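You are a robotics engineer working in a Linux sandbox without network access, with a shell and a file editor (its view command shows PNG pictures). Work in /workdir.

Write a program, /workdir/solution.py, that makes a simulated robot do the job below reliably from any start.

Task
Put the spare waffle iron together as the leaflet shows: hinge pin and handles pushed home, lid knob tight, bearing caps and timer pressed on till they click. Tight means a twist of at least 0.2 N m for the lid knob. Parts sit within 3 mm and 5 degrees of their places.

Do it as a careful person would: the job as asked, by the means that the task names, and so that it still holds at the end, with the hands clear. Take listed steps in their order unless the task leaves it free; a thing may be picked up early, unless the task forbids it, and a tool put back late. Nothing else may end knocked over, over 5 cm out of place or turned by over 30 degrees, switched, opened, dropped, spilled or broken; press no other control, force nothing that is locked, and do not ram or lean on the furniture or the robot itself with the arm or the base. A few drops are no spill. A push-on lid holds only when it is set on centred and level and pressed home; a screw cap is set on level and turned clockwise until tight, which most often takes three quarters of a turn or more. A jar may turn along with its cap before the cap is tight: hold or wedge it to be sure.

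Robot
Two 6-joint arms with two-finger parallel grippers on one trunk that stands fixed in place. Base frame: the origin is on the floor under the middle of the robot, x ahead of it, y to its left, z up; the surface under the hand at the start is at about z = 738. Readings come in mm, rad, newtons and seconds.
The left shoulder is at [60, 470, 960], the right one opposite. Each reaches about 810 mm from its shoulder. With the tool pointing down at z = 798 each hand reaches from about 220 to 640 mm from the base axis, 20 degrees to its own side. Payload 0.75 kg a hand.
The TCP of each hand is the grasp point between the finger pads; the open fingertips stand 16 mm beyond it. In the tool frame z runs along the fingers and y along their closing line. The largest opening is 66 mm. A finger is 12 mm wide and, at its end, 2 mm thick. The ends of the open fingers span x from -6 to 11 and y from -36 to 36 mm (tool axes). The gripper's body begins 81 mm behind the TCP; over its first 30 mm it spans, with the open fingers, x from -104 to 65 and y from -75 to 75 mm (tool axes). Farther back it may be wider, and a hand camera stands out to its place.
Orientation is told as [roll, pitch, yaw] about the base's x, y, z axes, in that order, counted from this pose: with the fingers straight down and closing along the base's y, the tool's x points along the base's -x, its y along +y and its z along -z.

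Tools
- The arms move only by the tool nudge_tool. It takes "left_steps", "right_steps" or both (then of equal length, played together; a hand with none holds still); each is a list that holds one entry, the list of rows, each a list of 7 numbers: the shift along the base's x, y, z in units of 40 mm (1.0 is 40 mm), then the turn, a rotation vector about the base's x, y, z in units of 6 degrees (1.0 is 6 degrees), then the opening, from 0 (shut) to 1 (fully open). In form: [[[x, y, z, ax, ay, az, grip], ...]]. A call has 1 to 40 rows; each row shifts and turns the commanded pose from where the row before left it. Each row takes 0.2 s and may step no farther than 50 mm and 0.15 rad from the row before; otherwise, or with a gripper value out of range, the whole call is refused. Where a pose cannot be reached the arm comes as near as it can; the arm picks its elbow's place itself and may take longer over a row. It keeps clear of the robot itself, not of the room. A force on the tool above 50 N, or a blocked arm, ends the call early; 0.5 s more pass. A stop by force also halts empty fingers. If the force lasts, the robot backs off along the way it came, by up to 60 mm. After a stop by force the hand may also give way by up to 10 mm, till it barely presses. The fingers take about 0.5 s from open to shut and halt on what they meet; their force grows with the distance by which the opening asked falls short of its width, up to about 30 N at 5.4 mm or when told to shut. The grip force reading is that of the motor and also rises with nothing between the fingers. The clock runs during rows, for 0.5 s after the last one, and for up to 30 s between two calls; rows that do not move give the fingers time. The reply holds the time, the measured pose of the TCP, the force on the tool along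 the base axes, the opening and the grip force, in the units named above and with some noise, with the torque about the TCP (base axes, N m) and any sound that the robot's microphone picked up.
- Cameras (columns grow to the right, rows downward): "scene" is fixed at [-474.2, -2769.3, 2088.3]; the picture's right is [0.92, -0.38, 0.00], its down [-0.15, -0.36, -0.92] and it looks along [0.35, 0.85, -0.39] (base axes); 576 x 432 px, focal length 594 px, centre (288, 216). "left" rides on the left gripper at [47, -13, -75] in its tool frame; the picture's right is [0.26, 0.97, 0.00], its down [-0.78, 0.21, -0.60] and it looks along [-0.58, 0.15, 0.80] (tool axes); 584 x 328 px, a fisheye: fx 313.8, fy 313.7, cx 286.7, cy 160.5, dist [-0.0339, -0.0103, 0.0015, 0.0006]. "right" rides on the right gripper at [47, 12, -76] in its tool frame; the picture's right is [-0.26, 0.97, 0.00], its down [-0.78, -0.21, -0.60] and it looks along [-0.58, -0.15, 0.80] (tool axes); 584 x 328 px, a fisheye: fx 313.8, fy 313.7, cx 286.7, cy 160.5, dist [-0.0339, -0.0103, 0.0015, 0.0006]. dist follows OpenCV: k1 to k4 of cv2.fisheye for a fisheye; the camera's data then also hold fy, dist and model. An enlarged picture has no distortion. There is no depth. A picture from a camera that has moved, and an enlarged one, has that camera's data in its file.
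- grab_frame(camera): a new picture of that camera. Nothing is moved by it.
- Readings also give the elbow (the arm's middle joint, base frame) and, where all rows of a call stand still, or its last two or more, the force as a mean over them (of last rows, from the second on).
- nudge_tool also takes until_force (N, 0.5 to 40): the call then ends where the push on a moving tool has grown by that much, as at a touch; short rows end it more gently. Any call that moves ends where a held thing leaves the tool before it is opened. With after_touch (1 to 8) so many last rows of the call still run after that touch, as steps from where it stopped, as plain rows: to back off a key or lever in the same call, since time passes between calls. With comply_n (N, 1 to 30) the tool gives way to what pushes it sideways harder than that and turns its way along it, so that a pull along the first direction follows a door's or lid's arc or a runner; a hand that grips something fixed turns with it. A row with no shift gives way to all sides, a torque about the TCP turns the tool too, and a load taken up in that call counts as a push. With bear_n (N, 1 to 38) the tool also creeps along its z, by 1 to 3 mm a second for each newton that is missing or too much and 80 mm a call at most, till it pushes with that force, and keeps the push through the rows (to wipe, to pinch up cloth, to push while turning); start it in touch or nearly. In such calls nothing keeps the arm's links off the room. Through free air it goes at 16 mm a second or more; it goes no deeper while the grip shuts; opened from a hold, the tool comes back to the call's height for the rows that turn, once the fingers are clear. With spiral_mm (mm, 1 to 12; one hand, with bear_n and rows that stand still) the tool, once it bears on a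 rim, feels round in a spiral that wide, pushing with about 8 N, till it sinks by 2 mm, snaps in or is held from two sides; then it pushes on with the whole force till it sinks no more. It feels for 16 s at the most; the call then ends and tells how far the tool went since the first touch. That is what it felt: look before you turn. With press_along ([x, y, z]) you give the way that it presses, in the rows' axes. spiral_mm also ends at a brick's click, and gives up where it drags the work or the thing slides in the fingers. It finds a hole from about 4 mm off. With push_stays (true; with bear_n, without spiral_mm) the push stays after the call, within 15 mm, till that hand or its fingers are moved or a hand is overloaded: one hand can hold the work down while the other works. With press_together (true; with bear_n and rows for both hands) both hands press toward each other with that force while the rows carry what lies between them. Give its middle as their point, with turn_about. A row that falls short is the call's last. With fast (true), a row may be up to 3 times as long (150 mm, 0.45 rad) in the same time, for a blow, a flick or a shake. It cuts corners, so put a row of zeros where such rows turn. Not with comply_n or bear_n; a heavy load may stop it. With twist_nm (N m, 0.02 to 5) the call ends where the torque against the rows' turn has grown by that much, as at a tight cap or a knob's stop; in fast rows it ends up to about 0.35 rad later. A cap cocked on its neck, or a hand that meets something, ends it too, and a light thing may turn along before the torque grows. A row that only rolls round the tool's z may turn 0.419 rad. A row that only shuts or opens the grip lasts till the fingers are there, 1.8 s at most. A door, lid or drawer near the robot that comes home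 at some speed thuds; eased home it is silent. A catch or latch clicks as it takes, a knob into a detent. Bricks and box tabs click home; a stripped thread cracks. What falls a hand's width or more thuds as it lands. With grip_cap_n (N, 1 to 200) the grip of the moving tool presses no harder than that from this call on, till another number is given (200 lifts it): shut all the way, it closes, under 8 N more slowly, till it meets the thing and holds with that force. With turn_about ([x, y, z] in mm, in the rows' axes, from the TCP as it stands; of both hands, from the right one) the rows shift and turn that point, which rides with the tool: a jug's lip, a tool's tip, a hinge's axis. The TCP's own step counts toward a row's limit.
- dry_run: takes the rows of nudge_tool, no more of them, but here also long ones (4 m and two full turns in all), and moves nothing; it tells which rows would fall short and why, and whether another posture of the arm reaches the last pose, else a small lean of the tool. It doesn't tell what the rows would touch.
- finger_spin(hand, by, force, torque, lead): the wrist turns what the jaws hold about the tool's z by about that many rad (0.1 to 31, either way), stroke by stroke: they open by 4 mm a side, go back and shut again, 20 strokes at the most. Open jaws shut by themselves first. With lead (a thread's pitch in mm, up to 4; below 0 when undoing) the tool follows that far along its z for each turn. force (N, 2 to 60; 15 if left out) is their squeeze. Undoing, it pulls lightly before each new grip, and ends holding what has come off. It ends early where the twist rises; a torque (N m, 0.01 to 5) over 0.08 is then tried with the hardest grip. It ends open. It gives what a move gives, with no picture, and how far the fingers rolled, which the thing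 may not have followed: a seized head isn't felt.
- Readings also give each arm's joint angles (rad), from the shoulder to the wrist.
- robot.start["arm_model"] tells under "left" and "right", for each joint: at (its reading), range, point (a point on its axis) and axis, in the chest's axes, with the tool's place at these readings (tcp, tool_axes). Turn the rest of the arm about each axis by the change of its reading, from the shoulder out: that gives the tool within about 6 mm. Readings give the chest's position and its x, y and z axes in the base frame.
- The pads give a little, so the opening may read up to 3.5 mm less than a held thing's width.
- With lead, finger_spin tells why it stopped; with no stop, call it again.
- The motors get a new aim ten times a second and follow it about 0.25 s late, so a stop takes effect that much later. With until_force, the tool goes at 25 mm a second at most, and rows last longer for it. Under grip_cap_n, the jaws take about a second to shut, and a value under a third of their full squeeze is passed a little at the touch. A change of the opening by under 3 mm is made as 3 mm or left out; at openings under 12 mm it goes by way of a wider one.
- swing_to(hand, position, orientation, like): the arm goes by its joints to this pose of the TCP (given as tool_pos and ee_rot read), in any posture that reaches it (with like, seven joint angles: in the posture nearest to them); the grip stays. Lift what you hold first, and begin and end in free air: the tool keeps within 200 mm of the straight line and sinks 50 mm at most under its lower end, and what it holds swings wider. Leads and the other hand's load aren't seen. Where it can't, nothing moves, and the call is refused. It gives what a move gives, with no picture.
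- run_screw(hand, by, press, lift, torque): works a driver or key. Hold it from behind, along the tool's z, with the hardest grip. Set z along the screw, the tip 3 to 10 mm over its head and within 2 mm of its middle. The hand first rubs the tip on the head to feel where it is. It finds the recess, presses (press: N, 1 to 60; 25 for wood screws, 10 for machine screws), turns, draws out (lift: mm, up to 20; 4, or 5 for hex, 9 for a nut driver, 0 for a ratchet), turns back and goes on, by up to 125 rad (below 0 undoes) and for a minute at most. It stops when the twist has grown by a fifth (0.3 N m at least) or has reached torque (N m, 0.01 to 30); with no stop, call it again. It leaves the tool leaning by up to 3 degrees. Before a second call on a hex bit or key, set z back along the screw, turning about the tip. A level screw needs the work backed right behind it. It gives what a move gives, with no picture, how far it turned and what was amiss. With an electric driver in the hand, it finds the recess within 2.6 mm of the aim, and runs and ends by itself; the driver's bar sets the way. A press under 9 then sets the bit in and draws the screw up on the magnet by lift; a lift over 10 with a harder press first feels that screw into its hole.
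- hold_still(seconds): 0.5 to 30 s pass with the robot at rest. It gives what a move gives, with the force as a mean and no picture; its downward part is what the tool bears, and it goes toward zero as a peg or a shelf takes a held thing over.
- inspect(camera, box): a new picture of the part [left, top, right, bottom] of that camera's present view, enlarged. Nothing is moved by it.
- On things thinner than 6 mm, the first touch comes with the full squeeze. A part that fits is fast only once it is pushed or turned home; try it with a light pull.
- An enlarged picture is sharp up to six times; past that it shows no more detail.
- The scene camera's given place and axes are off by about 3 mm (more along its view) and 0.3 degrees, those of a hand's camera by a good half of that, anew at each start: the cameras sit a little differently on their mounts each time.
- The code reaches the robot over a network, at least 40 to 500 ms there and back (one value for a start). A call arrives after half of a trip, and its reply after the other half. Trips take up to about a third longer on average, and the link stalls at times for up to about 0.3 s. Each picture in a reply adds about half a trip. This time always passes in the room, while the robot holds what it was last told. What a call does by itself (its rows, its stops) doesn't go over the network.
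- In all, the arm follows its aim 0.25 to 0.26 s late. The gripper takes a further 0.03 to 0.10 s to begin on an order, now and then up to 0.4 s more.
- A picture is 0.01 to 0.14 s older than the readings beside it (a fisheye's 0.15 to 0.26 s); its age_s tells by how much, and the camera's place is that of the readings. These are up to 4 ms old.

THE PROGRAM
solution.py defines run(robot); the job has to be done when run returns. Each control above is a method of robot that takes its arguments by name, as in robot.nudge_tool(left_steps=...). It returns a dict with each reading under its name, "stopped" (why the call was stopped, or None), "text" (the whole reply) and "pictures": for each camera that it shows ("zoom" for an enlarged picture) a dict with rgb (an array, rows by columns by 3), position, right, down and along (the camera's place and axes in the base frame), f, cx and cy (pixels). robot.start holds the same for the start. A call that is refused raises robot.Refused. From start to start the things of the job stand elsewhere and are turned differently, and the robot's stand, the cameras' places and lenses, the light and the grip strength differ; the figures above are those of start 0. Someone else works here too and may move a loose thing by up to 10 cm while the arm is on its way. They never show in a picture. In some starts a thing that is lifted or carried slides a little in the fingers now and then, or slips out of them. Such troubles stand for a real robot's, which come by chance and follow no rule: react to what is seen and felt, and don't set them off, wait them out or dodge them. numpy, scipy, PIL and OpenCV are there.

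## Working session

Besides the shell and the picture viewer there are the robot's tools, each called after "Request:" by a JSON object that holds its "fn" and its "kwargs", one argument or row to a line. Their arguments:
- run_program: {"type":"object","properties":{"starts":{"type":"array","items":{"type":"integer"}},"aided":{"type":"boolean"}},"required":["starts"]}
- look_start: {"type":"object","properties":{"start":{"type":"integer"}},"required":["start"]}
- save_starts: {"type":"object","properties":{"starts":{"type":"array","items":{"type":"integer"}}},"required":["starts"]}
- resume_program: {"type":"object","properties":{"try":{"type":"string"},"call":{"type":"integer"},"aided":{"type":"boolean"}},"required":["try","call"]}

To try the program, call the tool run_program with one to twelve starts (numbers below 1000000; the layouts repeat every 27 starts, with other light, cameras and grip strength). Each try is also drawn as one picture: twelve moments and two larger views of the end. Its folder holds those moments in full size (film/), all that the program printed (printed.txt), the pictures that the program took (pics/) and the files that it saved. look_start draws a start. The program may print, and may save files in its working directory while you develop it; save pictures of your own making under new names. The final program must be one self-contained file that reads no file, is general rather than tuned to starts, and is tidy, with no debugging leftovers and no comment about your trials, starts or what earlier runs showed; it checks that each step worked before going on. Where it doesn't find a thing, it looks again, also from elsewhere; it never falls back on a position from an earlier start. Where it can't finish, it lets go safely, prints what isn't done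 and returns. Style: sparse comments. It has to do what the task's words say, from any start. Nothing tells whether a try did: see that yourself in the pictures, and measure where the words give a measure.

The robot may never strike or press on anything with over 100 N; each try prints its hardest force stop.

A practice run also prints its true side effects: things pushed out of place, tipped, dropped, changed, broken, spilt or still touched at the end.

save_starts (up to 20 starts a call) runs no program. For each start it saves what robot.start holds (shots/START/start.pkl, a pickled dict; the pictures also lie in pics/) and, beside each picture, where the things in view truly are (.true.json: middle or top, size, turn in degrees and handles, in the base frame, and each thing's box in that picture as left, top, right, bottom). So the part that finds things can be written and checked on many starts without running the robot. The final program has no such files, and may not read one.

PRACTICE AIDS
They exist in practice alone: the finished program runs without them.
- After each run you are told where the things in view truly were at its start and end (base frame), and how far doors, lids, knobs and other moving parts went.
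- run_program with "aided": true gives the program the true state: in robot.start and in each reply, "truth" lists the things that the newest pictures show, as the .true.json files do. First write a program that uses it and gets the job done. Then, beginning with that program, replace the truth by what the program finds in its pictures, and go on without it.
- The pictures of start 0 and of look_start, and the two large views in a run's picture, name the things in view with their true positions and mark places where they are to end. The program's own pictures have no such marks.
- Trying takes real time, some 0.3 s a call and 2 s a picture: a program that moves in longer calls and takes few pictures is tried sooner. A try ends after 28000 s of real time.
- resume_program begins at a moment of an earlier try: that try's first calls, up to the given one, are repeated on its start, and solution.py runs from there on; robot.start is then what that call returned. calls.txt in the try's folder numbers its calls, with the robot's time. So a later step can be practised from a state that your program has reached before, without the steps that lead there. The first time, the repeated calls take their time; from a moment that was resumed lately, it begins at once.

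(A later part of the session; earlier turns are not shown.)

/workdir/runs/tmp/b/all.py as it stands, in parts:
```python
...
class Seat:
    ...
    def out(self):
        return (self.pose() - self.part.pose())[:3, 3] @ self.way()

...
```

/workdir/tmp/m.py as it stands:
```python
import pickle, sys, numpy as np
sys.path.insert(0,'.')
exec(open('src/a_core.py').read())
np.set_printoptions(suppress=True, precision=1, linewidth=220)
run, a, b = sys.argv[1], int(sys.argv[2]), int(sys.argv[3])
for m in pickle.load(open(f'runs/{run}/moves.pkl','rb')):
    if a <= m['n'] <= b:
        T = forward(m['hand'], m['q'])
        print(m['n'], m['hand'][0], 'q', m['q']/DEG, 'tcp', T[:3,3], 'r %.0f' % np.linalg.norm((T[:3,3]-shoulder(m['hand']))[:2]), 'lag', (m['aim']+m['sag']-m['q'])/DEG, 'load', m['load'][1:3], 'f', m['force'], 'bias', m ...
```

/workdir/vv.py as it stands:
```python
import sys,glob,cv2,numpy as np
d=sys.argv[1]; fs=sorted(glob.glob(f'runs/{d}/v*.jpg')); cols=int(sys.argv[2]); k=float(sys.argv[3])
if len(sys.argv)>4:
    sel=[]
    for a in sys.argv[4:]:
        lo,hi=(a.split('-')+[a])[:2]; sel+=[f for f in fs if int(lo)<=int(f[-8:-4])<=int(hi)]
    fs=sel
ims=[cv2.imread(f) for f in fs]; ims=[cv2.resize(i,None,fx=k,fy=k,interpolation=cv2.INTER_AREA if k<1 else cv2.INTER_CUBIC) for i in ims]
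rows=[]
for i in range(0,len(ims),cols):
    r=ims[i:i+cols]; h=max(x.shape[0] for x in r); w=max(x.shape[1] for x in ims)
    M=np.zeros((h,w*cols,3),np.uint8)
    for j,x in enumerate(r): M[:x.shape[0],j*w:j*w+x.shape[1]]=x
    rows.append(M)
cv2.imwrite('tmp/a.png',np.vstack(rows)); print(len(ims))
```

View /workdir/start0/pics/000_scene.png

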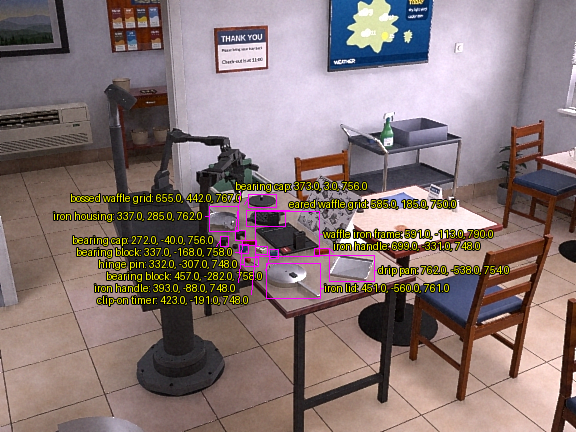

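```bash
cd /workdir && grep -n "attempt done=3" runs/037_start4/out.txt; awk '/attempt done=3/{f=1} f' runs/037_start4/out.txt | cut -c1-200 | head -60; python tmp/m.py 037_start4 438 450 2>&1 | cut -c1-200 | head -30
```

```text
498:#### attempt done=3 housing c428 t776 cpu117
#### attempt done=3 housing c428 t776 cpu117
## saved s3 428
    v430 l housing       ok  m0.72 n347 s 0.6 d(-0.6 -0.3 0.4 | -0.0 -0.0 0.4) err [ 4.11 -0.76 -0.28] -0.1
    v430 l bossed grid   BAD m0.34 n 26 s 2.5 d(1.5 -0.4 0.8 | -0.1 -0.0 -0.0) err [ 4.66 -2.81 -0.88] -0.0
      adv c436 l F0.0 left -0.4 off (-2.2 0.9 -0.3 | 0.0 0.6 -0.0) w66.0 f[ 4. -0.  2.] dq[ 0.1  0.7  0.3  0.3 -0.4  0.2]
    v438 r housing       ok  m0.70 n178 s 2.9 d(0.4 -0.5 0.2 | -0.2 0.1 -0.4) err [ 3.6  -0.87 -0.26] -0.5
    v438 r frame         ok  m0.83 n225 s 5.3 d(0.0 1.3 -1.1 | 0.0 0.1 0.2) err [ 0.64 -0.93 -0.75] -0.1
    v438 r drip pan      ok  m0.67 n 48 s 6.6 d(0.5 -0.1 -0.4 | -0.0 0.0 -0.1) err [ 0.02 -0.94 -0.79] 0.2
      adv c442 r F0.0 left 1.1 off (-0.6 0.3 1.1 | 0.1 -0.1 0.2) w34.7 f[ -7. -13.   3.] dq[-0.4  1.3  0.2  0.1 -0.6 -0.1]
      adv c443 r F0.0 left 0.6 off (-0.8 -0.1 0.5 | 0.0 0.2 -0.0) w34.7 f[ -6. -10.   4.] dq[-0.4  1.3  0.2 -0.1 -0.9  0. ]
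    v446 l housing       ok  m0.74 n376 s 2.7 d(-0.7 -1.4 0.8 | 0.2 0.1 0.6) err [ 3.02 -0.6   1.36] 0.2
    v447 r housing       ok  m0.76 n196 s 1.8 d(0.1 0.2 -0.2 | -0.1 -0.2 -0.4) err [ 2.76 -0.69  1.45] -0.0
    v447 r frame         ok  m0.84 n 83 s 1.9 d(0.0 -0.2 -0.6 | -0.0 -0.0 -0.0) err [ 0.48 -0.9  -0.63] -0.1
   !! call 448 nudge_tool {'stopped': 'stopped in row 6 (left hand): the held thing left the tool; the commanded pose is now the measured one'}
   !! call 451 nudge_tool {'stopped': 'stopped in row 8 (right hand): the held thing left the tool; the commanded pose is now the measured one', 'heard': 'thud, thud'}
TROUBLE c461 Trouble('the housing slipped out') | <lambda> do_step fit_housing lower_housing study_housing
    v463 r frame         BAD m0.36 n167 s15.0 d(5.3 -4.4 0.1 | -0.0 -0.0 1.7) err [-26.52 -56.9   -0.63] 0.9
    v463 r drip pan      BAD m0.49 n208 s39.2 d(-8.8 -5.0 2.3 | -1.3 -0.0 -0.5) err [-26.16 -55.94  -0.66] 1.2
    v463 r frame         BAD m0.41 n161 s14.6 d(8.3 9.3 0.8 | 0.1 -0.0 0.4) err [-26.52 -56.9   -0.63] 0.9
    v463 r drip pan      BAD m0.55 n208 s33.7 d(-16.7 -6.0 1.4 | -1.2 0.1 -1.3) err [-26.16 -55.94  -0.66] 1.2
    v463 r frame         BAD m0.42 n161 s 4.4 d(9.0 9.4 0.5 | 0.1 -0.0 0.5) err [-26.52 -56.9   -0.63] 0.9
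    v463 r drip pan      ok  m0.57 n207 s 7.2 d(-16.8 -6.6 1.0 | -0.7 -0.2 -1.8) err [-20.01 -72.55  -0.66] -0.5
    v463 r bearing block BAD m0.07 n 82 s 3.5 d(-0.5 -1.4 -0.1 | 0.1 0.0 -0.8) err [-23.52 -73.22  -0.91] -0.8
    v463 r bearing block BAD m0.30 n 71 s 9.4 d(0.0 3.0 -0.0 | -0.2 -0.4 0.0) err [-16.61 -73.92   0.26] -0.7
    v465 l housing       BAD m0.14 n235 s11.2 d(4.4 7.9 1.6 | 3.6 -0.2 2.6) err [-241.35  180.77  739.87] -108.4
    v465 l housing       BAD m0.18 n225 s12.5 d(17.9 1.9 3.8 | -0.7 -2.3 4.2) err [-241.35  180.77  739.87] -108.4
    v465 l housing       BAD m0.23 n208 s21.8 d(18.3 -22.2 7.8 | -1.7 -0.0 59.5) err [-241.35  180.77  739.87] -108.4
LOST c465 housing
TROUBLE c465 Trouble('the housing is not where it was') | <lambda> do_step fit_housing reach_for sight
    v467 r frame         BAD m0.34 n155 s10.4 d(-3.8 5.6 -0.1 | 0.0 0.1 0.4) err [-20.39 -73.5   -0.65] -0.8
    v467 r drip pan      ok  m0.56 n210 s 6.5 d(-0.4 -0.7 0.4 | -0.6 -0.1 -0.5) err [-19.37 -72.9   -0.65] -0.9
    v467 r bearing block BAD m0.10 n 76 s 2.1 d(0.1 0.3 0.2 | 0.3 -0.0 0.2) err [-23.88 -73.5   -0.91] -1.2
    v467 r bearing block BAD m0.29 n 73 s39.9 d(4.7 -1.3 -1.7 | 0.0 0.2 0.8) err [-15.04 -74.34   0.28] -1.1
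=== look right [ 400. -560.  743.] turn 0 c467 cpu 122 ['housing']
    v469 r frame         BAD m0.40 n126 s 6.4 d(1.9 0.9 -0.7 | 0.0 -0.0 -1.3) err [-19.75 -73.84  -0.64] -1.1
    v469 r lid           ok  m0.63 n159 s 4.0 d(0.0 -0.5 0.3 | 0.0 -0.0 -0.0) err [-3.27 -3.14 -0.65] -0.7
    v469 r drip pan      ok  m0.67 n 94 s11.3 d(-1.2 2.6 -1.0 | -0.1 0.1 0.6) err [-20.55 -73.46  -0.73] -0.7
    v469 r hinge pin     ok  m0.81 n 17 s 0.1 d(-0.1 -0.1 -0.1 | -0.0 0.0 -0.0) err [-5.46 -4.05 -0.65] -0.8
    v469 r handle        ok  m0.83 n 47 s 0.2 d(-0.1 0.1 0.1 | 0.0 0.0 0.0) err [-2.23 -3.33 -0.69] -0.6
    v469 r handle        ok  m0.76 n 18 s 0.1 d(-0.0 0.0 0.0 | 0.0 -0.0 -0.0) err [-4.47 -3.39 -0.89] -0.3
    v469 r bearing cap   ok  m0.76 n 37 s 1.0 d(-0.1 -0.2 -0.1 | -0.0 0.0 -0.0) err [-3.6  -4.12 -0.74] -0.3
    v469 r bearing cap   ok  m0.82 n 56 s 1.9 d(-0.1 -0.1 0.2 | 0.0 0.0 -0.1) err [-2.66 -3.88 -0.76] -0.2
    v469 r timer         ok  m0.74 n 54 s 0.5 d(0.0 -0.1 -0.0 | -0.0 0.0 -0.1) err [-0.85 -4.88 -0.66] -0.9
    v469 r lid knob      ok  m0.85 n 35 s 0.5 d(0.1 0.1 0.1 | 0.0 0.0 -0.0) err [-1.64 -3.62 -0.75] 0.0
      try v469 housing       r0.38 no   m0.32 n167 s 1.2 tint 1.00 sh[0.97 0.46 0.99 1.  ] f[0.27 0.22 0.46 0.67] at [ 300. -569.]  true lid 148 mm 4 deg
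      try v469 housing       r0.35 no   m0.33 n169 s 3.3 tint 1.00 sh[1.   0.49 0.97 1.  ] f[0.41 0.23 0.31 0.6 ] at [ 300. -569.]  true lid 147 mm 176 deg
      try v469 housing       r0.35 no   m0.32 n169 s 2.8 tint 1.00 sh[1.   0.49 0.97 1.  ] f[0.41 0.23 0.31 0.6 ] at [ 300. -569.]  true lid 147 mm 176 deg
=== look right [ 690. -620.  743.] turn 0 c469 cpu 123 ['housing']
    v471 r lid           ok  m0.77 n 91 s 6.2 d(0.9 0.2 0.2 | 0.0 -0.1 -0.1) err [-3.24 -3.21 -0.56] -0.7
    v471 r handle        ok  m0.69 n 66 s 0.6 d(-0.1 -0.3 -0.1 | -0.0 0.0 0.0) err [-2.22 -3.32 -0.64] -0.6
    v471 r bearing cap   ok  m0.77 n 64 s 1.6 d(-0.1 -0.5 0.1 | -0.0 0.0 -0.2) err [-3.68 -4.22 -0.71] -0.4
    v471 r bearing cap   ok  m0.82 n 67 s 3.0 d(-0.4 -0.3 0.0 | 0.0 -0.0 -0.0) err [-2.54 -3.82 -0.73] -0.3
      try v471 housing       r0.39 no   m0.37 n119 s 0.1 tint 1.00 sh[0.57 0.34 0.89 0.73] f[0.42 0.06 0.42 0.55] at [ 730. -861.]  true bearing cap 251 mm -150 deg
      try v471 housing       r0.38 no   m0.37 n120 s 0.7 tint 1.00 sh[0.54 0.37 0.94 0.73] f[0.37 0.06 0.46 0.54] at [ 721. -861.]  true bearing cap 243 mm -150 deg
      try v471 housing       r0.35 no   m0.36 n114 s 1.6 tint 1.00 sh[1.   0.38 0.69 1.  ] f[0.33 0.1  0.5  0.5 ] at [ 719. -861.]  true bearing cap 242 mm 30 deg
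      try v471 housing       r0.34 no   m0.35 n114 s 1.6 tint 1.00 sh[1.   0.38 0.69 1.  ] f[0.33 0.1  0.5  0.49] at [ 719. -861.]  true bearing cap 242 mm 30 deg
      try v471 housing       r0.38 no   m0.37 n120 s 0.7 tint 1.00 sh[0.54 0.37 0.94 0.73] f[0.37 0.06 0.45 0.53] at [ 721. -861.]  true bearing cap 243 mm -150 deg
=== look right [ 640. -360.  743.] turn 0 c471 cpu 124 ['housing']
    v473 r frame         BAD m0.30 n118 s34.8 d(-5.5 -2.2 0.9 | -0.1 0.2 0.5) err [-20.94 -74.48  -0.63] -0.9
    v473 r lid           ok  m0.69 n 71 s 3.0 d(0.3 -0.1 0.3 | -0.0 -0.0 -0.0) err [-3.23 -3.21 -0.54] -0.7
439 r q [61.5 46.8 69.   4.3 44.1  0.4] tcp [336.7  61.  803.7] r 599 lag [ 0.1  1.   0.6 -0.4 -1.1  0.3] load [9.2 3.8] f [ -6.3 -11.4   2.3] bias [-0.  -1.4]
440 r q [61.7 47.5 68.   4.4 44.8  0.4] tcp [334.7  63.8 801.5] r 600 lag [-0.1  1.1  0.7 -0.  -1.1 -0.3] load [9.3 3.8] f [ -7.  -12.8   2.4] bias [-0.2 -0.9]
441 r q [61.8 50.9 65.7  4.4 43.4 -0. ] tcp [337.9  70.2 780.7] r 607 lag [-0.4  1.2  0.3  0.1 -0.9 -0.3] load [9.4 3.7] f [ -6.2 -11.2   3.4] bias [-0.2 -1. ]
442 r q [61.7 51.7 64.8  4.5 43.6 -0.2] tcp [339.2  71.7 777.7] r 609 lag [-0.4  1.3  0.2  0.1 -0.6 -0.1] load [9.5 3.7] f [ -7.3 -12.8   3.3] bias [-0.3 -0.6]
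443 r q [61.7 51.8 64.7  4.7 43.8 -0.1] tcp [339.1  71.3 777.1] r 609 lag [-0.4  1.3  0.2 -0.1 -0.9  0. ] load [9.5 3.7] f [-5.6 -9.5  3.8] bias [-0.3 -0.6]
444 l q [-2.1 39.  91.4 27.5 68.3 51.7] tcp [476.2 399.3 787.8] r 422 lag [ 0.1  0.7  0.2  0.2 -0.2  0.3] load [7.7 2.8] f [2.7 0.7 2.4] bias [-0.1 -0.2]
444 r q [61.6 51.8 64.7  4.7 43.8 -0.2] tcp [339.2  71.2 777. ] r 609 lag [-0.4  1.3  0.2 -0.1 -0.9  0.1] load [9.5 3.7] f [ -5.9 -10.3   3.1] bias [-0.3 -0.6]
445 l q [-2.1 35.9 91.2 27.  71.  53.6] tcp [477.1 399.7 813.8] r 423 lag [ 0.1 -0.5 -0.1 -0.2  0.3  0.2] load [9.1 3.6] f [10.4  0.9 -9.9] bias [-0.1 -0.2]
445 r q [61.5 49.3 64.3  4.4 46.4 -0.4] tcp [341.1  71.3 802.2] r 610 lag [-0.2 -0.6  0.3  0.  -0.5  0.4] load [10.6  4.5] f [ 8.4 15.7 -9.5] bias [-0.3 -0.6]
448 l q [-2.  29.9 88.5 26.  79.  57.5] tcp [478.  398.5 874.5] r 424 lag [ 0.   0.2  0.2 -0.1  0.1  0.1] load [9. 4.] f [-1.5  0.4  0.9] bias [-0.2 -0.2]
448 r q [61.7 44.8 62.   4.2 53.9  0.5] tcp [337.8  69.8 855.3] r 607 lag [-0.3  0.3  0.6 -0.1 -0.7  0.2] load [10.5  4.6] f [3.  3.9 0.8] bias [-0.3 -0.6]
```

```bash
cd /workdir && cat kin.py src/dev_kin.py; grep -h "left the tool\|slid" runs/037_*/out.txt | cut -c1-260 | head -20
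```

```text
import pickle,os,sys,glob,traceback
sys.path.insert(0,'/workdir')
from topview import truth_of
TR={s:truth_of(s) for s in range(27)}
src=''.join(open(f).read() for f in sorted(glob.glob('/workdir/src/[a-z]_*.py'))+['/workdir/src/dev_log.py','/workdir/src/dev_kin.py'])
D='/workdir/runs/tmp/'+os.environ.get('TAG','x'); os.makedirs(D,exist_ok=True); os.chdir(D); open('all.py','w').write(src)
exec(compile(src,'all.py','exec'))
Arm.learn=lambda self:None
Top=globals().get('Job',Workplace)
class Dev(Kin,Top): pass
class Fake:
    class Refused(Exception): pass
def draw(w,k=0.33):
    im=np.full((int(760*k),int(1560*k),3),255,np.uint8)
    px=lambda P:((np.c_[680-P[:,1],920-P[:,0]])*k).astype(int)
    for sy in (470,-470): cv2.circle(im,tuple(px(np.array([[60,sy]]))[0].tolist()),int(560*k),(180,220,180),1)
    cv2.polylines(im,[px(apply(w.axes,[(*p,0) for p in rectangle((w.low[0],w.high[0]),(w.low[1],w.high[1]))]))],True,(200,200,200))
    COL={BLOCK:(255,100,0),CAP:(0,0,0),HANDLE:(0,0,255),PIN:(255,0,255),KNOB:(60,60,60),TIMER:(0,160,160)}
    for p in w.parts:
        for u,v in px(apply(p.pose(),p.kind.skin)):
            if 0<=v<im.shape[0] and 0<=u<im.shape[1]: im[v,u]=COL.get(p.kind,(150,150,150))
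    return im
ims=[]
for s in eval(sys.argv[1]):
    f=Fake(); f.start=pickle.load(open(f'/workdir/shots/{s}/start.pkl','rb')); w=Dev(f); t0=time.process_time()
    T=true_parts(dict(truth=TR[s])); zt=T[0][1][2,3]; w.table.local[2,3]=zt
    for k,P,t in T: w.parts.append(Part(w.belief,k,w.table,shifted(P,(0,0,-zt)),spread(3,3,.15,.05,.05,1)))
    w.leaflet=apply(w.of_kind(FRAME)[0].pose(),crust(corners(pm(260),(135,345),(0,275)),12.0))
    say('START',s); res='ok'; im=None
    try:
        for arm in w.arms: w.rest(arm)
        w.plan_table(); w.attempt(w.prepare, 3); im=draw(w)
        if len(sys.argv)>2: st=w.steps(); w.assemble(st); w.check_over(st); w.stand_back()
    except Trouble as e: res=w.doing+": "+str(e); im=None; say('TROUBLE',e); traceback.print_exc(file=OUT)
    print(s,len(T),res,'calls',w.calls,'pics',w.pics,'cpu %.0f'%(time.process_time()-t0),w.frame.pose()[:2,3],flush=True)
    im=draw(w) if im is None else im; cv2.putText(im,'%d %s'%(s,res),(5,15),0,0.5,(0,0,0)); ims.append(im)
while len(ims)%4: ims.append(ims[0]*0)
cv2.imwrite('a.png',np.vstack([np.hstack(ims[i:i+4]) for i in range(0,len(ims),4)]))

class Kin:
    """kinematic stand-in: arms go exactly where planned, pictures always agree"""
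    def send(self, plans, **how):
        for arm in plans:
            arm.q = arm.last.copy()
            arm.width = 66 * arm.grip if arm.grip > 0 or getattr(arm, 'meets', None) is None else arm.meets
        self.calls += 1
        return True
    calls = pics = 0
    def get_in_step(self, arm): pass
    def picture(self, arm, *a):
        self.pics += 1
        return type('V', (), dict(arm=arm))
    def measure(self, view, part, least=0): return True
    def measure_work(self, *a, **k): return True
    def measure_all(self, *a, **k): pass
    def troubled(self, t):
        import traceback; say('TROUBLE', t); traceback.print_exc(file=OUT); print('   trouble', self.doing, t)
    def press(self, *a):
        super().press(*a); self.clicks += 1
    def stroke(self, *a): return True
    def draw_nearer(self, part):
        was = part.pose(); super().draw_nearer(part); print('   drag', part.kind.name, gap(was, part.pose())[0].round())
    def poke(self, *a): super().poke(*a)
    def fit_handle(self, seat):
        super().fit_handle(seat); self.poke(self.right, seat, vec(37, 0, 12))
    def do_step(self, step, seat):
        self.doing = seat.kind.name; say(' step', seat.kind.name); super().do_step(step, seat)
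    doing = 'table'
    def calibrate_mount(self, arm): pass
    def study_housing(self, *a): pass
    def grasp(self, arm, part, grip):
        arm.meets = grip.width
        super().grasp(arm, part, grip)
    def take(self, arm, part, grip):
        T = part.pose() @ grip.T
        say('  take', part.kind.name, arm.hand, 'r %.0f tilt %.0f slant %.0f' % (np.linalg.norm((T[:3, 3] - shoulder(arm.hand))[:2]), np.arccos(-T[2, 2] * .99999) / DEG, grip.slant / DEG))
        super().take(arm, part, grip)
    def let_go(self, arm, base, local, cov):
        T = arm.pose()
        say('     put', 'r %.0f tilt %.0f effort %.1f' % (np.linalg.norm((T[:3, 3] - shoulder(arm.hand))[:2]), np.arccos(-T[2, 2] * .99999) / DEG, self.effort(arm, arm.q, arm.held.kind.weight)))
        super().let_go(arm, base, local, cov)
for _name in ('learn',): pass
   !! call 736 nudge_tool {'stopped': 'stopped in row 9 (left hand): the held thing left the tool; the commanded pose is now the measured one'}
   !! call 784 nudge_tool {'stopped': 'stopped in row 6 (left hand): the held thing left the tool; the commanded pose is now the measured one'}
   !! call 628 nudge_tool {'stopped': 'stopped in row 3 (left hand): the held thing left the tool; the commanded pose is now the measured one'}
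   !! call 696 nudge_tool {'stopped': 'stopped in row 7 (left hand): the held thing left the tool; the commanded pose is now the measured one'}
   !! call 726 nudge_tool {'stopped': 'stopped in row 7 (left hand): the held thing left the tool; the commanded pose is now the measured one'}
   !! call 448 nudge_tool {'stopped': 'stopped in row 6 (left hand): the held thing left the tool; the commanded pose is now the measured one'}
   !! call 451 nudge_tool {'stopped': 'stopped in row 8 (right hand): the held thing left the tool; the commanded pose is now the measured one', 'heard': 'thud, thud'}
   !! call 749 nudge_tool {'stopped': 'stopped in row 9 (left hand): the held thing left the tool; the commanded pose is now the measured one'}
   !! call 796 nudge_tool {'stopped': 'stopped in row 5 (left hand): the held thing left the tool; the commanded pose is now the measured one'}
```

```bash
cd /workdir && cat > tmp/s.py <<'E'
import re,glob,numpy as np
for f in sorted(glob.glob('runs/03[0-9]_*/out.txt')):
    held=None;n=0;out=[]
    for l in open(f):
        m=re.match(r'== take (.*) (left|right) c(\d+)',l)
        if m: held=m.group(1);hand=m.group(2)[0];k=0;n+=1;got=False;prev=None;continue
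        if held and l.startswith('   held'):
            got=True;v=np.array(re.findall(r'-?\d+\.\d',l)[1:],float)
            if np.abs(v[:3]).max()>3.5 or np.abs(v[3:]).max()>5: out.append((held,'lift',l.strip()))
            continue
        if held and got:
            m=re.match(r'    v(\d+) (\w) (.{13}) (\w+) .* d\((.*)\)',l)
            if m and m.group(3).strip()==held and m.group(2)==hand:
                v=np.array(re.findall(r'-?\d+\.\d',m.group(5)),float)
                if np.abs(v[:3]).max()>1.5 or np.abs(v[3:]).max()>2: out.append((held,m.group(1),m.group(4),m.group(5)))
                held=None
    if n: print(f,n); [print('    ',*o) for o in out if o[0]!='eared grid']
E
python tmp/s.py
```

```text
runs/031_start24/out.txt 1
runs/033_start24/out.txt 1
runs/035_start24/out.txt 11
     drip pan 274 ok -2.6 0.1 1.0 | 0.3 -0.2 1.7
runs/037_start0/out.txt 19
     housing lift held w7.5 (-4.1 -0.3 3.6 | 5.6 1.2 -2.7)
     housing 80 ok 1.4 -1.7 -1.2 | -3.8 -4.6 -1.3
     hinge pin 101 ok -0.2 0.8 1.9 | 1.9 1.0 0.0
     drip pan 329 ok -0.6 1.8 -3.1 | 2.8 2.0 0.7
runs/037_start12/out.txt 6
     housing lift held w7.7 (0.1 -0.1 -0.2 | 7.5 -0.7 3.3)
runs/037_start17/out.txt 12
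     housing lift held w6.5 (-3.9 -0.6 -1.8 | 0.7 0.6 -2.9)
     housing 97 ok -0.5 -0.3 1.9 | 0.7 0.6 -0.3
     hinge pin 144 ok -0.3 -0.0 -0.9 | -2.4 -0.4 0.6
     drip pan 366 ok -1.5 1.2 -7.8 | 4.3 0.5 -0.9
     drip pan 399 ok -2.5 0.4 -1.6 | 1.8 5.2 -0.2
     drip pan lift held w3.8 (1.7 -0.2 -3.9 | -1.1 -0.8 -0.1)
     drip pan 438 ok -0.6 0.2 -4.4 | 1.9 0.8 -0.2
     drip pan 481 ok -1.1 1.3 -5.4 | 4.0 2.5 0.1
runs/037_start2/out.txt 18
     timer 89 ok 0.5 0.5 0.0 | 1.1 -2.6 -0.4
     hinge pin 112 ok -0.2 0.8 3.8 | 4.6 1.1 0.2
     bearing cap 180 ok -0.4 -0.1 -0.6 | -0.0 2.8 -0.3
     drip pan 283 ok 0.7 1.7 -6.0 | 3.4 1.3 0.7
     bearing cap 492 ok 0.0 0.0 -4.1 | -0.1 -0.7 0.2
runs/037_start22/out.txt 17
     housing lift held w6.7 (-3.9 -0.7 -2.5 | 0.7 0.8 -2.6)
     hinge pin 118 ok -0.0 0.5 5.0 | 6.6 0.6 -0.5
     bearing block lift held w36.6 (0.3 -0.3 -7.2 | -0.2 0.6 0.3)
     bearing cap 252 ok -0.3 -0.1 0.8 | -0.2 2.7 0.3
     drip pan lift held w3.3 (0.2 -0.2 -3.8 | -0.1 -2.2 0.0)
     drip pan 315 ok -1.7 0.2 0.5 | -0.4 3.0 -0.0
     bearing cap 517 ok -0.6 -0.0 -3.5 | 0.3 0.6 -0.0
     bearing cap 579 ok 0.3 -0.2 -3.3 | -0.2 -0.2 0.3
runs/037_start4/out.txt 12
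     housing lift held w7.8 (0.6 -0.2 -0.2 | 8.4 -0.9 2.6)
     bearing cap 190 ok -0.5 -0.2 -0.3 | -0.3 2.7 -0.3
     bearing block lift held w36.7 (-1.8 -0.0 -4.2 | 0.5 0.2 -0.0)
runs/037_start6/out.txt 19
     hinge pin 148 ok 0.1 -0.5 -0.9 | -2.1 -0.4 -0.1
     drip pan 303 ok 0.1 0.1 -1.7 | 0.8 -0.7 -0.2
     bearing cap 459 ok 0.2 -0.3 -0.1 | -0.3 -2.2 0.3
runs/037_start9/out.txt 12
     housing lift held w7.8 (-7.7 -0.1 -2.3 | 6.8 2.1 -3.0)
     hinge pin 173 ok -0.4 -0.0 -0.1 | -3.0 1.5 0.4
runs/039_start0/out.txt 2
```

```bash
cd /workdir && cat src/e_belief.py src/c_edge.py; cat sub.py
```

```text
# ---------------------------------------------------------------- what is known, and how well

class Belief:
    """A Kalman filter over the arms' errors, the cameras' mounts and the places of all things."""

    def __init__(self):
        self.P = np.zeros((0, 0))
        self.nodes = []
        self.dice = np.random.RandomState(1)

    def add(self, node, cov):
        node.at = slice(len(self.P), len(self.P) + len(cov))
        self.P = np.pad(self.P, (0, len(cov)))
        self.P[node.at, node.at] = cov
        self.nodes.append(node)

    def fade(self, at, kept, cov):
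        self.P[at, :] *= kept
        self.P[:, at] *= kept
        self.P[at, at] += cov

    def relative(self, eye, body):
        """The body's pose in the camera, its slopes against the state, and its covariance."""
        C = inv(eye.pose()) @ body.pose()
        G = body.slopes() - adjoint(inv(C)) @ eye.slopes()
        return C, G, G @ self.P @ G.T + spread(0.1, 0.1, 0.1, 0.05, 0.05, 0.05)

    def take(self, eye, body, fit):
        C, G, S = self.relative(eye, body)
        PG = self.P @ G.T
        gain = PG @ np.linalg.inv(S)
        dx = gain @ unscrew(inv(C) @ fit.taken)
        goal = C @ screw(G @ dx)
        for _ in range(2):
            for node in self.nodes:
                node.shift(dx[node.at])
            dx = gain @ unscrew(inv(body.pose()) @ eye.pose() @ goal)
        self.P = self.P - PG @ np.linalg.solve(np.eye(6) + fit.H @ S, fit.H) @ PG.T
        self.P = (self.P + self.P.T) / 2


class Body:
    def __init__(self, belief, parent, local, cov, shape=None):
        self.belief, self.parent, self.local, self.shape = belief, parent, local, shape
        belief.add(self, cov)

    def pose(self):
        return self.local if self.parent is None else self.parent.pose() @ self.local

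    def slopes(self):
        if self.parent is None:
            G = np.zeros((6, len(self.belief.P)))
        else:
            G = adjoint(inv(self.local)) @ self.parent.slopes()
        G[:, self.at] += np.eye(6)
        return G

    def shift(self, dx):
        self.local = self.local @ screw(dx)

    def put(self, parent, local, cov):
        self.parent, self.local = parent, local
        self.belief.fade(self.at, 0.0, cov)

    def loosen(self, cov):
        self.belief.fade(self.at, 1.0, cov)


class Fit:
    """The pose C of a shape in a view, from its edges and a prior (C0, S)."""

    def __init__(self, view, shape, C0, S, others=(), start=None):
        self.view, self.shape, self.C0, self.S, self.others = view, shape, C0, S, others
        self.C = C0 if start is None else start
        self.H = np.zeros((6, 6))
        self.match = self.shown = self.strain = 0.0

    def trace(self, most=400):
        return Trace(self.view, self.shape, self.C, self.others, most)

    def guesses(self, dice, count=3):
        """The likeliest poses, by trying many from the prior on the edge maps."""
        t = self.trace(140)
        if len(t.uv) < 12:
            return []
        root = np.linalg.cholesky(self.S)
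        P, cam = apply(self.C, t.X), self.view.cam
        flow = np.array([cam.pixels(apply(self.C @ screw(0.01 * e), t.X)) - cam.pixels(P) for e in root.T]) * 100
        reach = np.sqrt(np.mean(((flow * t.normal).sum(2) ** 2).sum(0)))
        if reach < 1.5:
            return [self.C]
        t.weight /= t.weight.sum()

        def scores(z, blur):
            uv = t.uv.astype(np.float32) + np.tensordot(z.astype(np.float32), flow.astype(np.float32), 1) + 0.5
            u, v = (np.clip(uv[..., k], 0, self.view.size[k] - 1).astype(int) for k in (0, 1))
            return self.view.edge_maps(blur)[t.bin, v, u] @ t.weight - 0.004 * (z * z).sum(1)

        blur = 2 if reach < 5 else 4 if reach < 18 else 7
        z = dice.randn(int(np.clip(60 * reach ** 1.7, 600, 16000)), 6) * 1.3
        z[0] = 0
        score, found = scores(z, blur), []
        across = (flow * t.normal).sum(2)
        metric = (across * t.weight) @ across.T
        jog = np.linalg.cholesky(np.linalg.inv(np.eye(6) + metric / blur ** 2))
        for _ in range(count):
            best = z[score.argmax()]
            score[(((z - best) @ metric) * (z - best)).sum(1) < (1.2 * blur) ** 2] = -9
            for size, fine in ((1.0, blur), (0.6, min(blur, 4)), (0.4, 2), (0.2, 2)):
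                near = best + np.vstack([np.zeros(6), dice.randn(300, 6) @ jog.T * size])
                best = near[scores(near, fine).argmax()]
            found.append(self.C @ screw(root @ best))
        return found

    def refine(self):
        stiff = np.linalg.inv(self.S)
        for reach, blurs in ((8, (2.5, 2.0, 1.6, 1.3)), (4, (1.2, 1.0, 1.0))):
            t = self.trace()
            if len(t.uv) < 12:
                self.match = self.shown = 0.0
                return self
            t.search(reach)
            scale = self.view.cam.f[0] / np.linalg.norm(apply(self.C, t.X), axis=1)
            for blur in blurs:
                d, trust = t.pull(self.C, blur)
                w = trust * t.weight
                w *= min(0.3, 24 / (w.sum() + 1e-9)) / (0.45 ** 2 + (0.22 * scale) ** 2)
                J = t.slopes(self.C)
                self.H = (J.T * w) @ J
                off = unscrew(inv(self.C0) @ self.C)
                self.C = self.C @ screw(np.linalg.solve(self.H + stiff, (J.T * w) @ d - stiff @ off))
        weight = t.weight * np.where(t.outline, 1.0, 0.5)
        self.shown = t.weight.sum()
        self.match = t.pull(self.C, np.maximum(1.0, 0.25 * scale)[:, None])[1] @ weight / weight.sum()
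        self.soften(t.X, np.median(scale), stiff)
        return self

    def soften(self, X, scale, stiff):
        """Allows for the errors that all edges of one view share, and for more if the fit is strained."""
        middle = X.mean(0)
        sight = middle - inv(self.C)[:3, 3]
        radius = max(np.sqrt(((X - middle) ** 2).sum(1).mean()), 5.0)
        error = np.hypot(0.15, 0.25 / scale)
        N = np.diag(np.r_[np.full(3, error), np.full(3, error / radius + 0.03 * DEG)] ** 2)
        N[:3, :3] += np.outer(sight, sight) * (1.3 * error / radius) ** 2
        N = adjoint(pose(middle)) @ N @ adjoint(pose(middle)).T
        H = self.H + 0.01 * stiff
        seen = np.linalg.solve(H, (H + stiff) @ unscrew(inv(self.C0) @ self.C))
        N = N + np.linalg.inv(H)
        self.strain = seen @ np.linalg.solve(N + self.S, seen)
        self.H = np.linalg.inv(N * max(1.0, self.strain / 7))
        self.taken = self.C0 @ screw(np.linalg.solve(self.H + stiff, self.H @ seen))

    def worth(self):
        return self.match - 0.004 * self.strain

    def best(self, dice, count=3):
        fits = [Fit(self.view, self.shape, self.C0, self.S, self.others, C).refine()
                for C in self.guesses(dice, count)]
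        return max(fits, key=Fit.worth, default=self)


# ---------------------------------------------------------------- edges in pictures

BINS = 8


class View:
    """A picture made ready for the search for edges."""

    def __init__(self, pic):
        self.cam = Camera(pic)
        self.rgb = self.cam.rgb
        self.size = vec(*self.rgb.shape[1::-1])
        self.img = cv2.GaussianBlur(((self.rgb.astype(np.float32) + 6) / 256) ** 0.8 * 256, (0, 0), 0.8)
        self.free = np.ones(self.rgb.shape[:2], bool)
        grey = self.img.mean(2)
        grain = np.abs(cv2.Laplacian(grey, -1))[self.rgb.max(2) < 250]
        self.floor = max(0.5, 0.9 * float(np.median(grain))) if grain.size else 0.5
        self.maps = {}

    def inside(self, uv):
        ok = ((uv > 2) & (uv < self.size - 3)).all(-1)
        at = np.where(ok[..., None], uv + 0.5, 0).astype(int)
        return ok & self.free[at[..., 1], at[..., 0]]

    def edge_maps(self, spread):
        """For each direction, how near a sharp edge of that direction lies, less the clutter there."""
        if not self.maps:
            soft = cv2.GaussianBlur(self.img, (0, 0), 0.7)
            gx, gy = cv2.Sobel(soft, -1, 1, 0) / 8, cv2.Sobel(soft, -1, 0, 1) / 8
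            xx, yy, xy = (gx * gx).sum(2), (gy * gy).sum(2), (gx * gy).sum(2)
            angle = 0.5 * np.arctan2(2 * xy, xx - yy)
            g = np.sqrt(xx + yy)
            v, u = np.indices(g.shape, np.float32)
            du, dv = np.cos(angle), np.sin(angle)
            beside = {k: cv2.remap(g, u + k * du, v + k * dv, cv2.INTER_LINEAR) for k in (-4, -1, 1, 4)}
            sharp = g - 0.5 * (beside[-4] + beside[4])
            ridge = (g >= beside[-1]) & (g > beside[1]) & (sharp > self.floor) & (sharp > 0.3 * g) & self.free
            self.ridges = [ridge & (np.abs(wrap(angle - k * np.pi / BINS, np.pi)) < 0.3) for k in range(BINS)]
        if spread not in self.maps:
            near = []
            for ridge in self.ridges:
                ridge = ridge.astype(np.float32)
                lines = (ridge > 0) & (cv2.boxFilter(ridge, -1, (7, 7), normalize=False) > 3.5)
                d = cv2.distanceTransform((~lines).astype(np.uint8), cv2.DIST_L2, 3)
                near.append(np.exp(-0.5 * (np.minimum(d, 99) / spread) ** 2))
            near = np.array(near)
            self.maps[spread] = (near - 0.6 * np.roll(near, BINS // 2, 0)) * self.free
        return self.maps[spread]

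    def profiles(self, uv, normal, reach):
        """Offsets and strengths of the sharp edges across each sample."""
        k = np.arange(-reach - 5, reach + 6, dtype=np.float32)
        along = np.stack([normal[:, 1], -normal[:, 0]], 1)
        line = uv[:, None] + k[None, :, None] * normal[:, None]
        cut = 0
        for d in (-2.2, -0.75, 0.75, 2.2):
            m = (line + d * along[:, None]).astype(np.float32)
            cut = cut + cv2.remap(self.img, m[..., 0], m[..., 1], cv2.INTER_LINEAR,
                                  borderMode=cv2.BORDER_REPLICATE) / 4
        g = np.linalg.norm(cut[:, 2:] - cut[:, :-2], axis=2) / 2
        low, mid, high = g[:, 3:-5], g[:, 4:-4], g[:, 5:-3]
        sharp = mid - 0.5 * (np.minimum(g[:, :-8], g[:, 1:-7]) + np.minimum(g[:, 8:], g[:, 7:-1]))
        peak = (mid >= high) & (mid > low) & (sharp > self.floor) & (sharp > 0.3 * mid) & self.inside(line[:, 5:-5])
        offset = k[5:-5] + 0.5 * (low - high) / np.minimum(low - 2 * mid + high, -1e-6)
        return offset, np.where(peak, np.minimum(sharp / (6 * self.floor), 1.0), 0.0)


class Trace:
    """The edge samples of one shape that a view shows; C is the shape's pose in the camera."""

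    def __init__(self, view, shape, C, others=(), most=400):
        self.view = view
        eye = inv(C)[:3, 3]
        X, seen, outline = shape.facing(eye)
        P = apply(C, X)
        seen &= (P[:, 2] > 15) & view.inside(view.cam.pixels(P))
        index = np.flatnonzero(seen)
        index = index[~shape.hides(X[index], eye)]
        for other, O in others:
            back = inv(O)
            index = index[~other.hides(apply(back, P[index]), back[:3, 3], 0.3)]
        if len(index) > most:
            index = index[np.linspace(0, len(index) - 1, most).astype(int)]
        uv = view.cam.pixels(P[index])
        t = view.cam.pixels(apply(C, X[index] + 0.1 * shape.D[index])) - uv
        length = np.linalg.norm(t, axis=1) + 1e-9
        self.index, self.X, self.uv, self.outline = index, X[index], uv, outline[index]
        self.normal = np.stack([-t[:, 1], t[:, 0]], 1) / length[:, None]
        self.weight = shape.weight[index] * np.minimum(length * 10 * shape.step / 4, 1.0)
        self.bin = np.round(np.arctan2(self.normal[:, 1], self.normal[:, 0]) / np.pi * BINS).astype(int) % BINS

    def search(self, reach):
        self.offset, self.strength = self.view.profiles(self.uv, self.normal, reach)

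    def moved(self, C):
        return ((self.view.cam.pixels(apply(C, self.X)) - self.uv) * self.normal).sum(1)

    def slopes(self, C):
        """Change of each sample's offset with a shift and a turn of the shape in its own axes."""
        P = apply(C, self.X)
        uv = self.view.cam.pixels(P)
        g = np.stack([((self.view.cam.pixels(P + 0.01 * e) - uv) * self.normal).sum(1) for e in np.eye(3)], 1)
        g = 100 * g @ C[:3, :3]
        return np.hstack([g, np.cross(self.X, g)])

    def pull(self, C, blur):
        """Distance of each sample to the edge that it most likely belongs to, and the trust in that."""
        d = self.offset - self.moved(C)[:, None]
        w = self.strength * np.exp(-0.5 * (d / blur) ** 2)
        total = w.sum(1)
        return (w * d).sum(1) / (total + 1e-9), total / (total + 0.12)
def sub(f,a,b,n=1):
    f='/workdir/src/'+f if '/' not in f else f
    s=open(f).read(); assert a in s,(f,a); open(f,'w').write(s.replace(a,b) if n==0 else s.replace(a,b,n))
def between(f,a,b,new):
    """replace from the start of a up to (not including) b"""
    f='/workdir/src/'+f if '/' not in f else f
    s=open(f).read(); i=s.index(a); j=s.index(b,i) if b else len(s); open(f,'w').write(s[:i]+new+s[j:])
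```

```bash
cd /workdir && grep -n "knob" runs/037_start14/out.txt | cut -c1-220 | head -40; cat rep.py | head -50
```

```text
5:=== look right [ 400. -560.  740.] turn 0 c12 cpu 2 ['frame', 'eared grid', 'bossed grid', 'lid', 'housing', 'drip pan', 'bearing block', 'handle', 'hinge pin', 'timer', 'bearing cap', 'lid knob']
16:      try v16 lid knob      r0.34 no   m0.40 n119 s 6.3 tint 0.69 sh[1. 1. 1. 1.] f[0.52 0.46 0.19 0.4 ] at [ 324. -121.]  true bearing cap 26 mm 1 deg
22:=== look right [ 690. -620.  739.] turn 0 c22 cpu 15 ['frame', 'eared grid', 'bossed grid', 'housing', 'drip pan', 'bearing block', 'handle', 'hinge pin', 'bearing cap', 'lid knob']
38:      try v28 lid knob      r0.45 no   m0.45 n121 s 4.1 tint 0.57 sh[1. 1. 1. 1.] f[0.52 0.52 0.5  0.53] at [ 727. -257.]  true frame 174 mm 0 deg
40:      try v29 lid knob      r0.62 GOOD m0.60 n150 s 1.7 tint 0.88 sh[1. 1. 1. 1.] f[0.47 0.62 0.66 0.58] at [ 708. -353.]  true handle 195 mm 2 deg
42:    v29 r lid knob      ok  m0.60 n150 s 1.7 d(-0.0 -13.2 0.3 | -0.1 -0.2 5.1) err [ 459.07 -137.95    4.27] 0.0
46:    v35 r lid knob      ok  m0.56 n 36 s 5.1 d(-6.5 -3.4 0.1 | 0.1 0.3 4.3) err [ 472.02 -130.98    3.59] 0.0
124:    v61 r lid knob      BAD m0.40 n 35 s 2.6 d(-1.2 -0.6 -0.9 | 0.0 0.1 -0.0) err [ 465.23 -112.78    3.36] 0.0
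154:    v76 r lid knob      BAD m0.39 n 46 s 8.9 d(-0.2 -2.3 -0.4 | -0.0 0.1 4.5) err [ 472.66 -130.24    3.35] -0.0
155:LOST c76 lid knob
159:=== look left [400. 260. 738.] turn 1 c80 cpu 72 ['lid knob']
163:=== look left [680. 380. 738.] turn 1 c85 cpu 73 ['lid knob']
166:=== look left [630. 140. 740.] turn 1 c90 cpu 74 ['lid knob']
172:=== look left [560. -80. 740.] turn 1 c94 cpu 75 ['lid knob']
178:      try v97 lid knob      r0.74 no   m0.65 n 90 s 0.3 tint 0.99 sh[0.94 0.67 0.37 0.58] f[0.71 0.54 0.82 0.72] at [ 236. -205.]  true lid knob 17 mm 0 deg
179:=== look left [380. -20. 740.] turn 1 c97 cpu 76 ['lid knob']
191:=== look right [ 236. -205.  754.] turn 2 c101 cpu 78 ['lid knob']
198:      try v104 lid knob      r0.36 no   m0.38 n150 s 0.4 tint 0.93 sh[1. 1. 1. 1.] f[0.02 0.37 0.74 0.45] at [ 238. -201.]  true lid knob 18 mm 1 deg
199:=== look right [ 400. -560.  739.] turn 2 c105 cpu 79 ['lid knob']
204:=== look right [ 690. -620.  739.] turn 2 c107 cpu 80 ['lid knob']
206:=== look right [ 640. -360.  739.] turn 2 c109 cpu 81 ['lid knob']
211:=== look right [ 590. -150.  739.] turn 2 c111 cpu 82 ['lid knob']
217:=== look right [ 380. -260.  739.] turn 2 c113 cpu 82 ['lid knob']
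227:=== look right [380. -80. 739.] turn 2 c115 cpu 83 ['lid knob']
241:=== look left [400. 260. 739.] turn 2 c121 cpu 85 ['lid knob']
246:      try v124 lid knob      r0.33 no   m0.39 n133 s 3.4 tint 1.00 sh[1. 1. 1. 1.] f[0.49 0.34 0.23 0.37] at [466. 493.]  true housing 274 mm 1 deg
247:=== look left [680. 380. 739.] turn 2 c126 cpu 86 ['lid knob']
250:=== look left [630. 140. 738.] turn 2 c131 cpu 88 ['lid knob']
257:=== look left [560. -80. 738.] turn 2 c133 cpu 89 ['lid knob']
267:=== look left [380. -20. 738.] turn 2 c135 cpu 89 ['lid knob']
277:=== look right [ 400. -560.  738.] turn 3 c138 cpu 91 ['lid knob']
284:=== look right [ 690. -620.  738.] turn 3 c142 cpu 91 ['lid knob']
288:=== look right [ 640. -360.  737.] turn 3 c144 cpu 92 ['lid knob']
292:=== look right [ 590. -150.  737.] turn 3 c146 cpu 93 ['lid knob']
299:=== look right [ 380. -260.  737.] turn 3 c148 cpu 94 ['lid knob']
307:      try v151 lid knob      r0.76 GOOD m0.69 n158 s 0.8 tint 0.97 sh[1. 1. 1. 1.] f[0.57 0.72 0.71 0.67] at [ 238. -199.]  true lid knob 19 mm 1 deg
308:    v151 r lid knob      ok  m0.69 n158 s 0.8 d(2.3 1.7 0.1 | -0.0 0.0 -15.9) err [-11.74  15.47   2.48] 0.0
318:    v153 r lid knob      BAD m0.29 n 56 s 1.4 d(-0.0 -0.7 0.0 | 0.0 0.0 -0.2) err [-11.76  15.55   2.26] 0.0
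319:LOST c153 lid knob
323:=== look left [400. 260. 737.] turn 3 c160 cpu 98 ['lid knob']
"""rep.py RUN : replays recorded survey views through the finder"""
import pickle,os,sys,glob
src=''.join(open(f).read() for f in sorted(glob.glob('/workdir/src/[a-z]_*.py'))+['/workdir/src/dev_log.py'])
os.makedirs('/workdir/runs/tmp/r',exist_ok=True); os.chdir('/workdir/runs/tmp/r'); open('all.py','w').write(src)
for f in glob.glob('v*.jpg'): os.remove(f)
exec(compile(src,'all.py','exec'))
run=sys.argv[1]; s=int(run.split('start')[1]); V=pickle.load(open(f'/workdir/runs/{run}/views.pkl','rb'))[:int(sys.argv[2])]
class Fake:
    n=0
f=Fake(); f.start=pickle.load(open(f'/workdir/shots/{s}/start.pkl','rb')); f.truth=[]
K={k.name:k for k in LARGE+SMALL}; allt={}
for v in V:
    for n,T in v.get('truth',[]): allt[n,tuple((T[:2,3]/10).round())]=(K[n],T,0)
f.truth=list(allt.values())
class Dev(Logged,Finder):
    def picture(self,arm,*a):
        view=View(self.v['pic']); view.arm=arm; arm.mask(view); 
        if getattr(self,'last',None) is self.v: return self.cur[1]
        self.last=self.v; self.flush(); self.cur=(f.n,view,[]); return view
    def set_grip(self,arm,w): self.next()
    def next(self):
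        self.v=V.pop(0); f.n=self.v['n']; self.note(self.v['reply'])
    def candidates(self,view,kind,free):
        t=time.process_time(); r=super().candidates(view,kind,free)
        say('   cand',kind.name,'%.2fs'%(time.process_time()-t),[(round(float(s),2),round(min(np.linalg.norm(B[:2,3]-P[0][:2,3]) for k,B,_ in f.truth if k is kind))) for s,P in r]); return r
w=Dev(f)
for arm in w.arms: w.calibrate_mount(arm)
while V:
    w.next(); say('=== view',f.n,w.v['hand'],'cpu %.0f'%time.process_time()); w.scan(w.left if w.v['hand']=='left' else w.right)
w.flush(); print('missing',[k.name for k in w.missing()],'cpu',time.process_time())
```

```bash
cd /workdir && rm -f tmp/a.png; python vv.py 037_start14 3 0.7 29 97 104 151 153 103; ls runs/037_start14/pics | head -5; ls runs/037_start14/pics | wc -l
```

```text
6
000_left.json
000_left.png
000_right.json
000_right.png
000_scene.json
236
```

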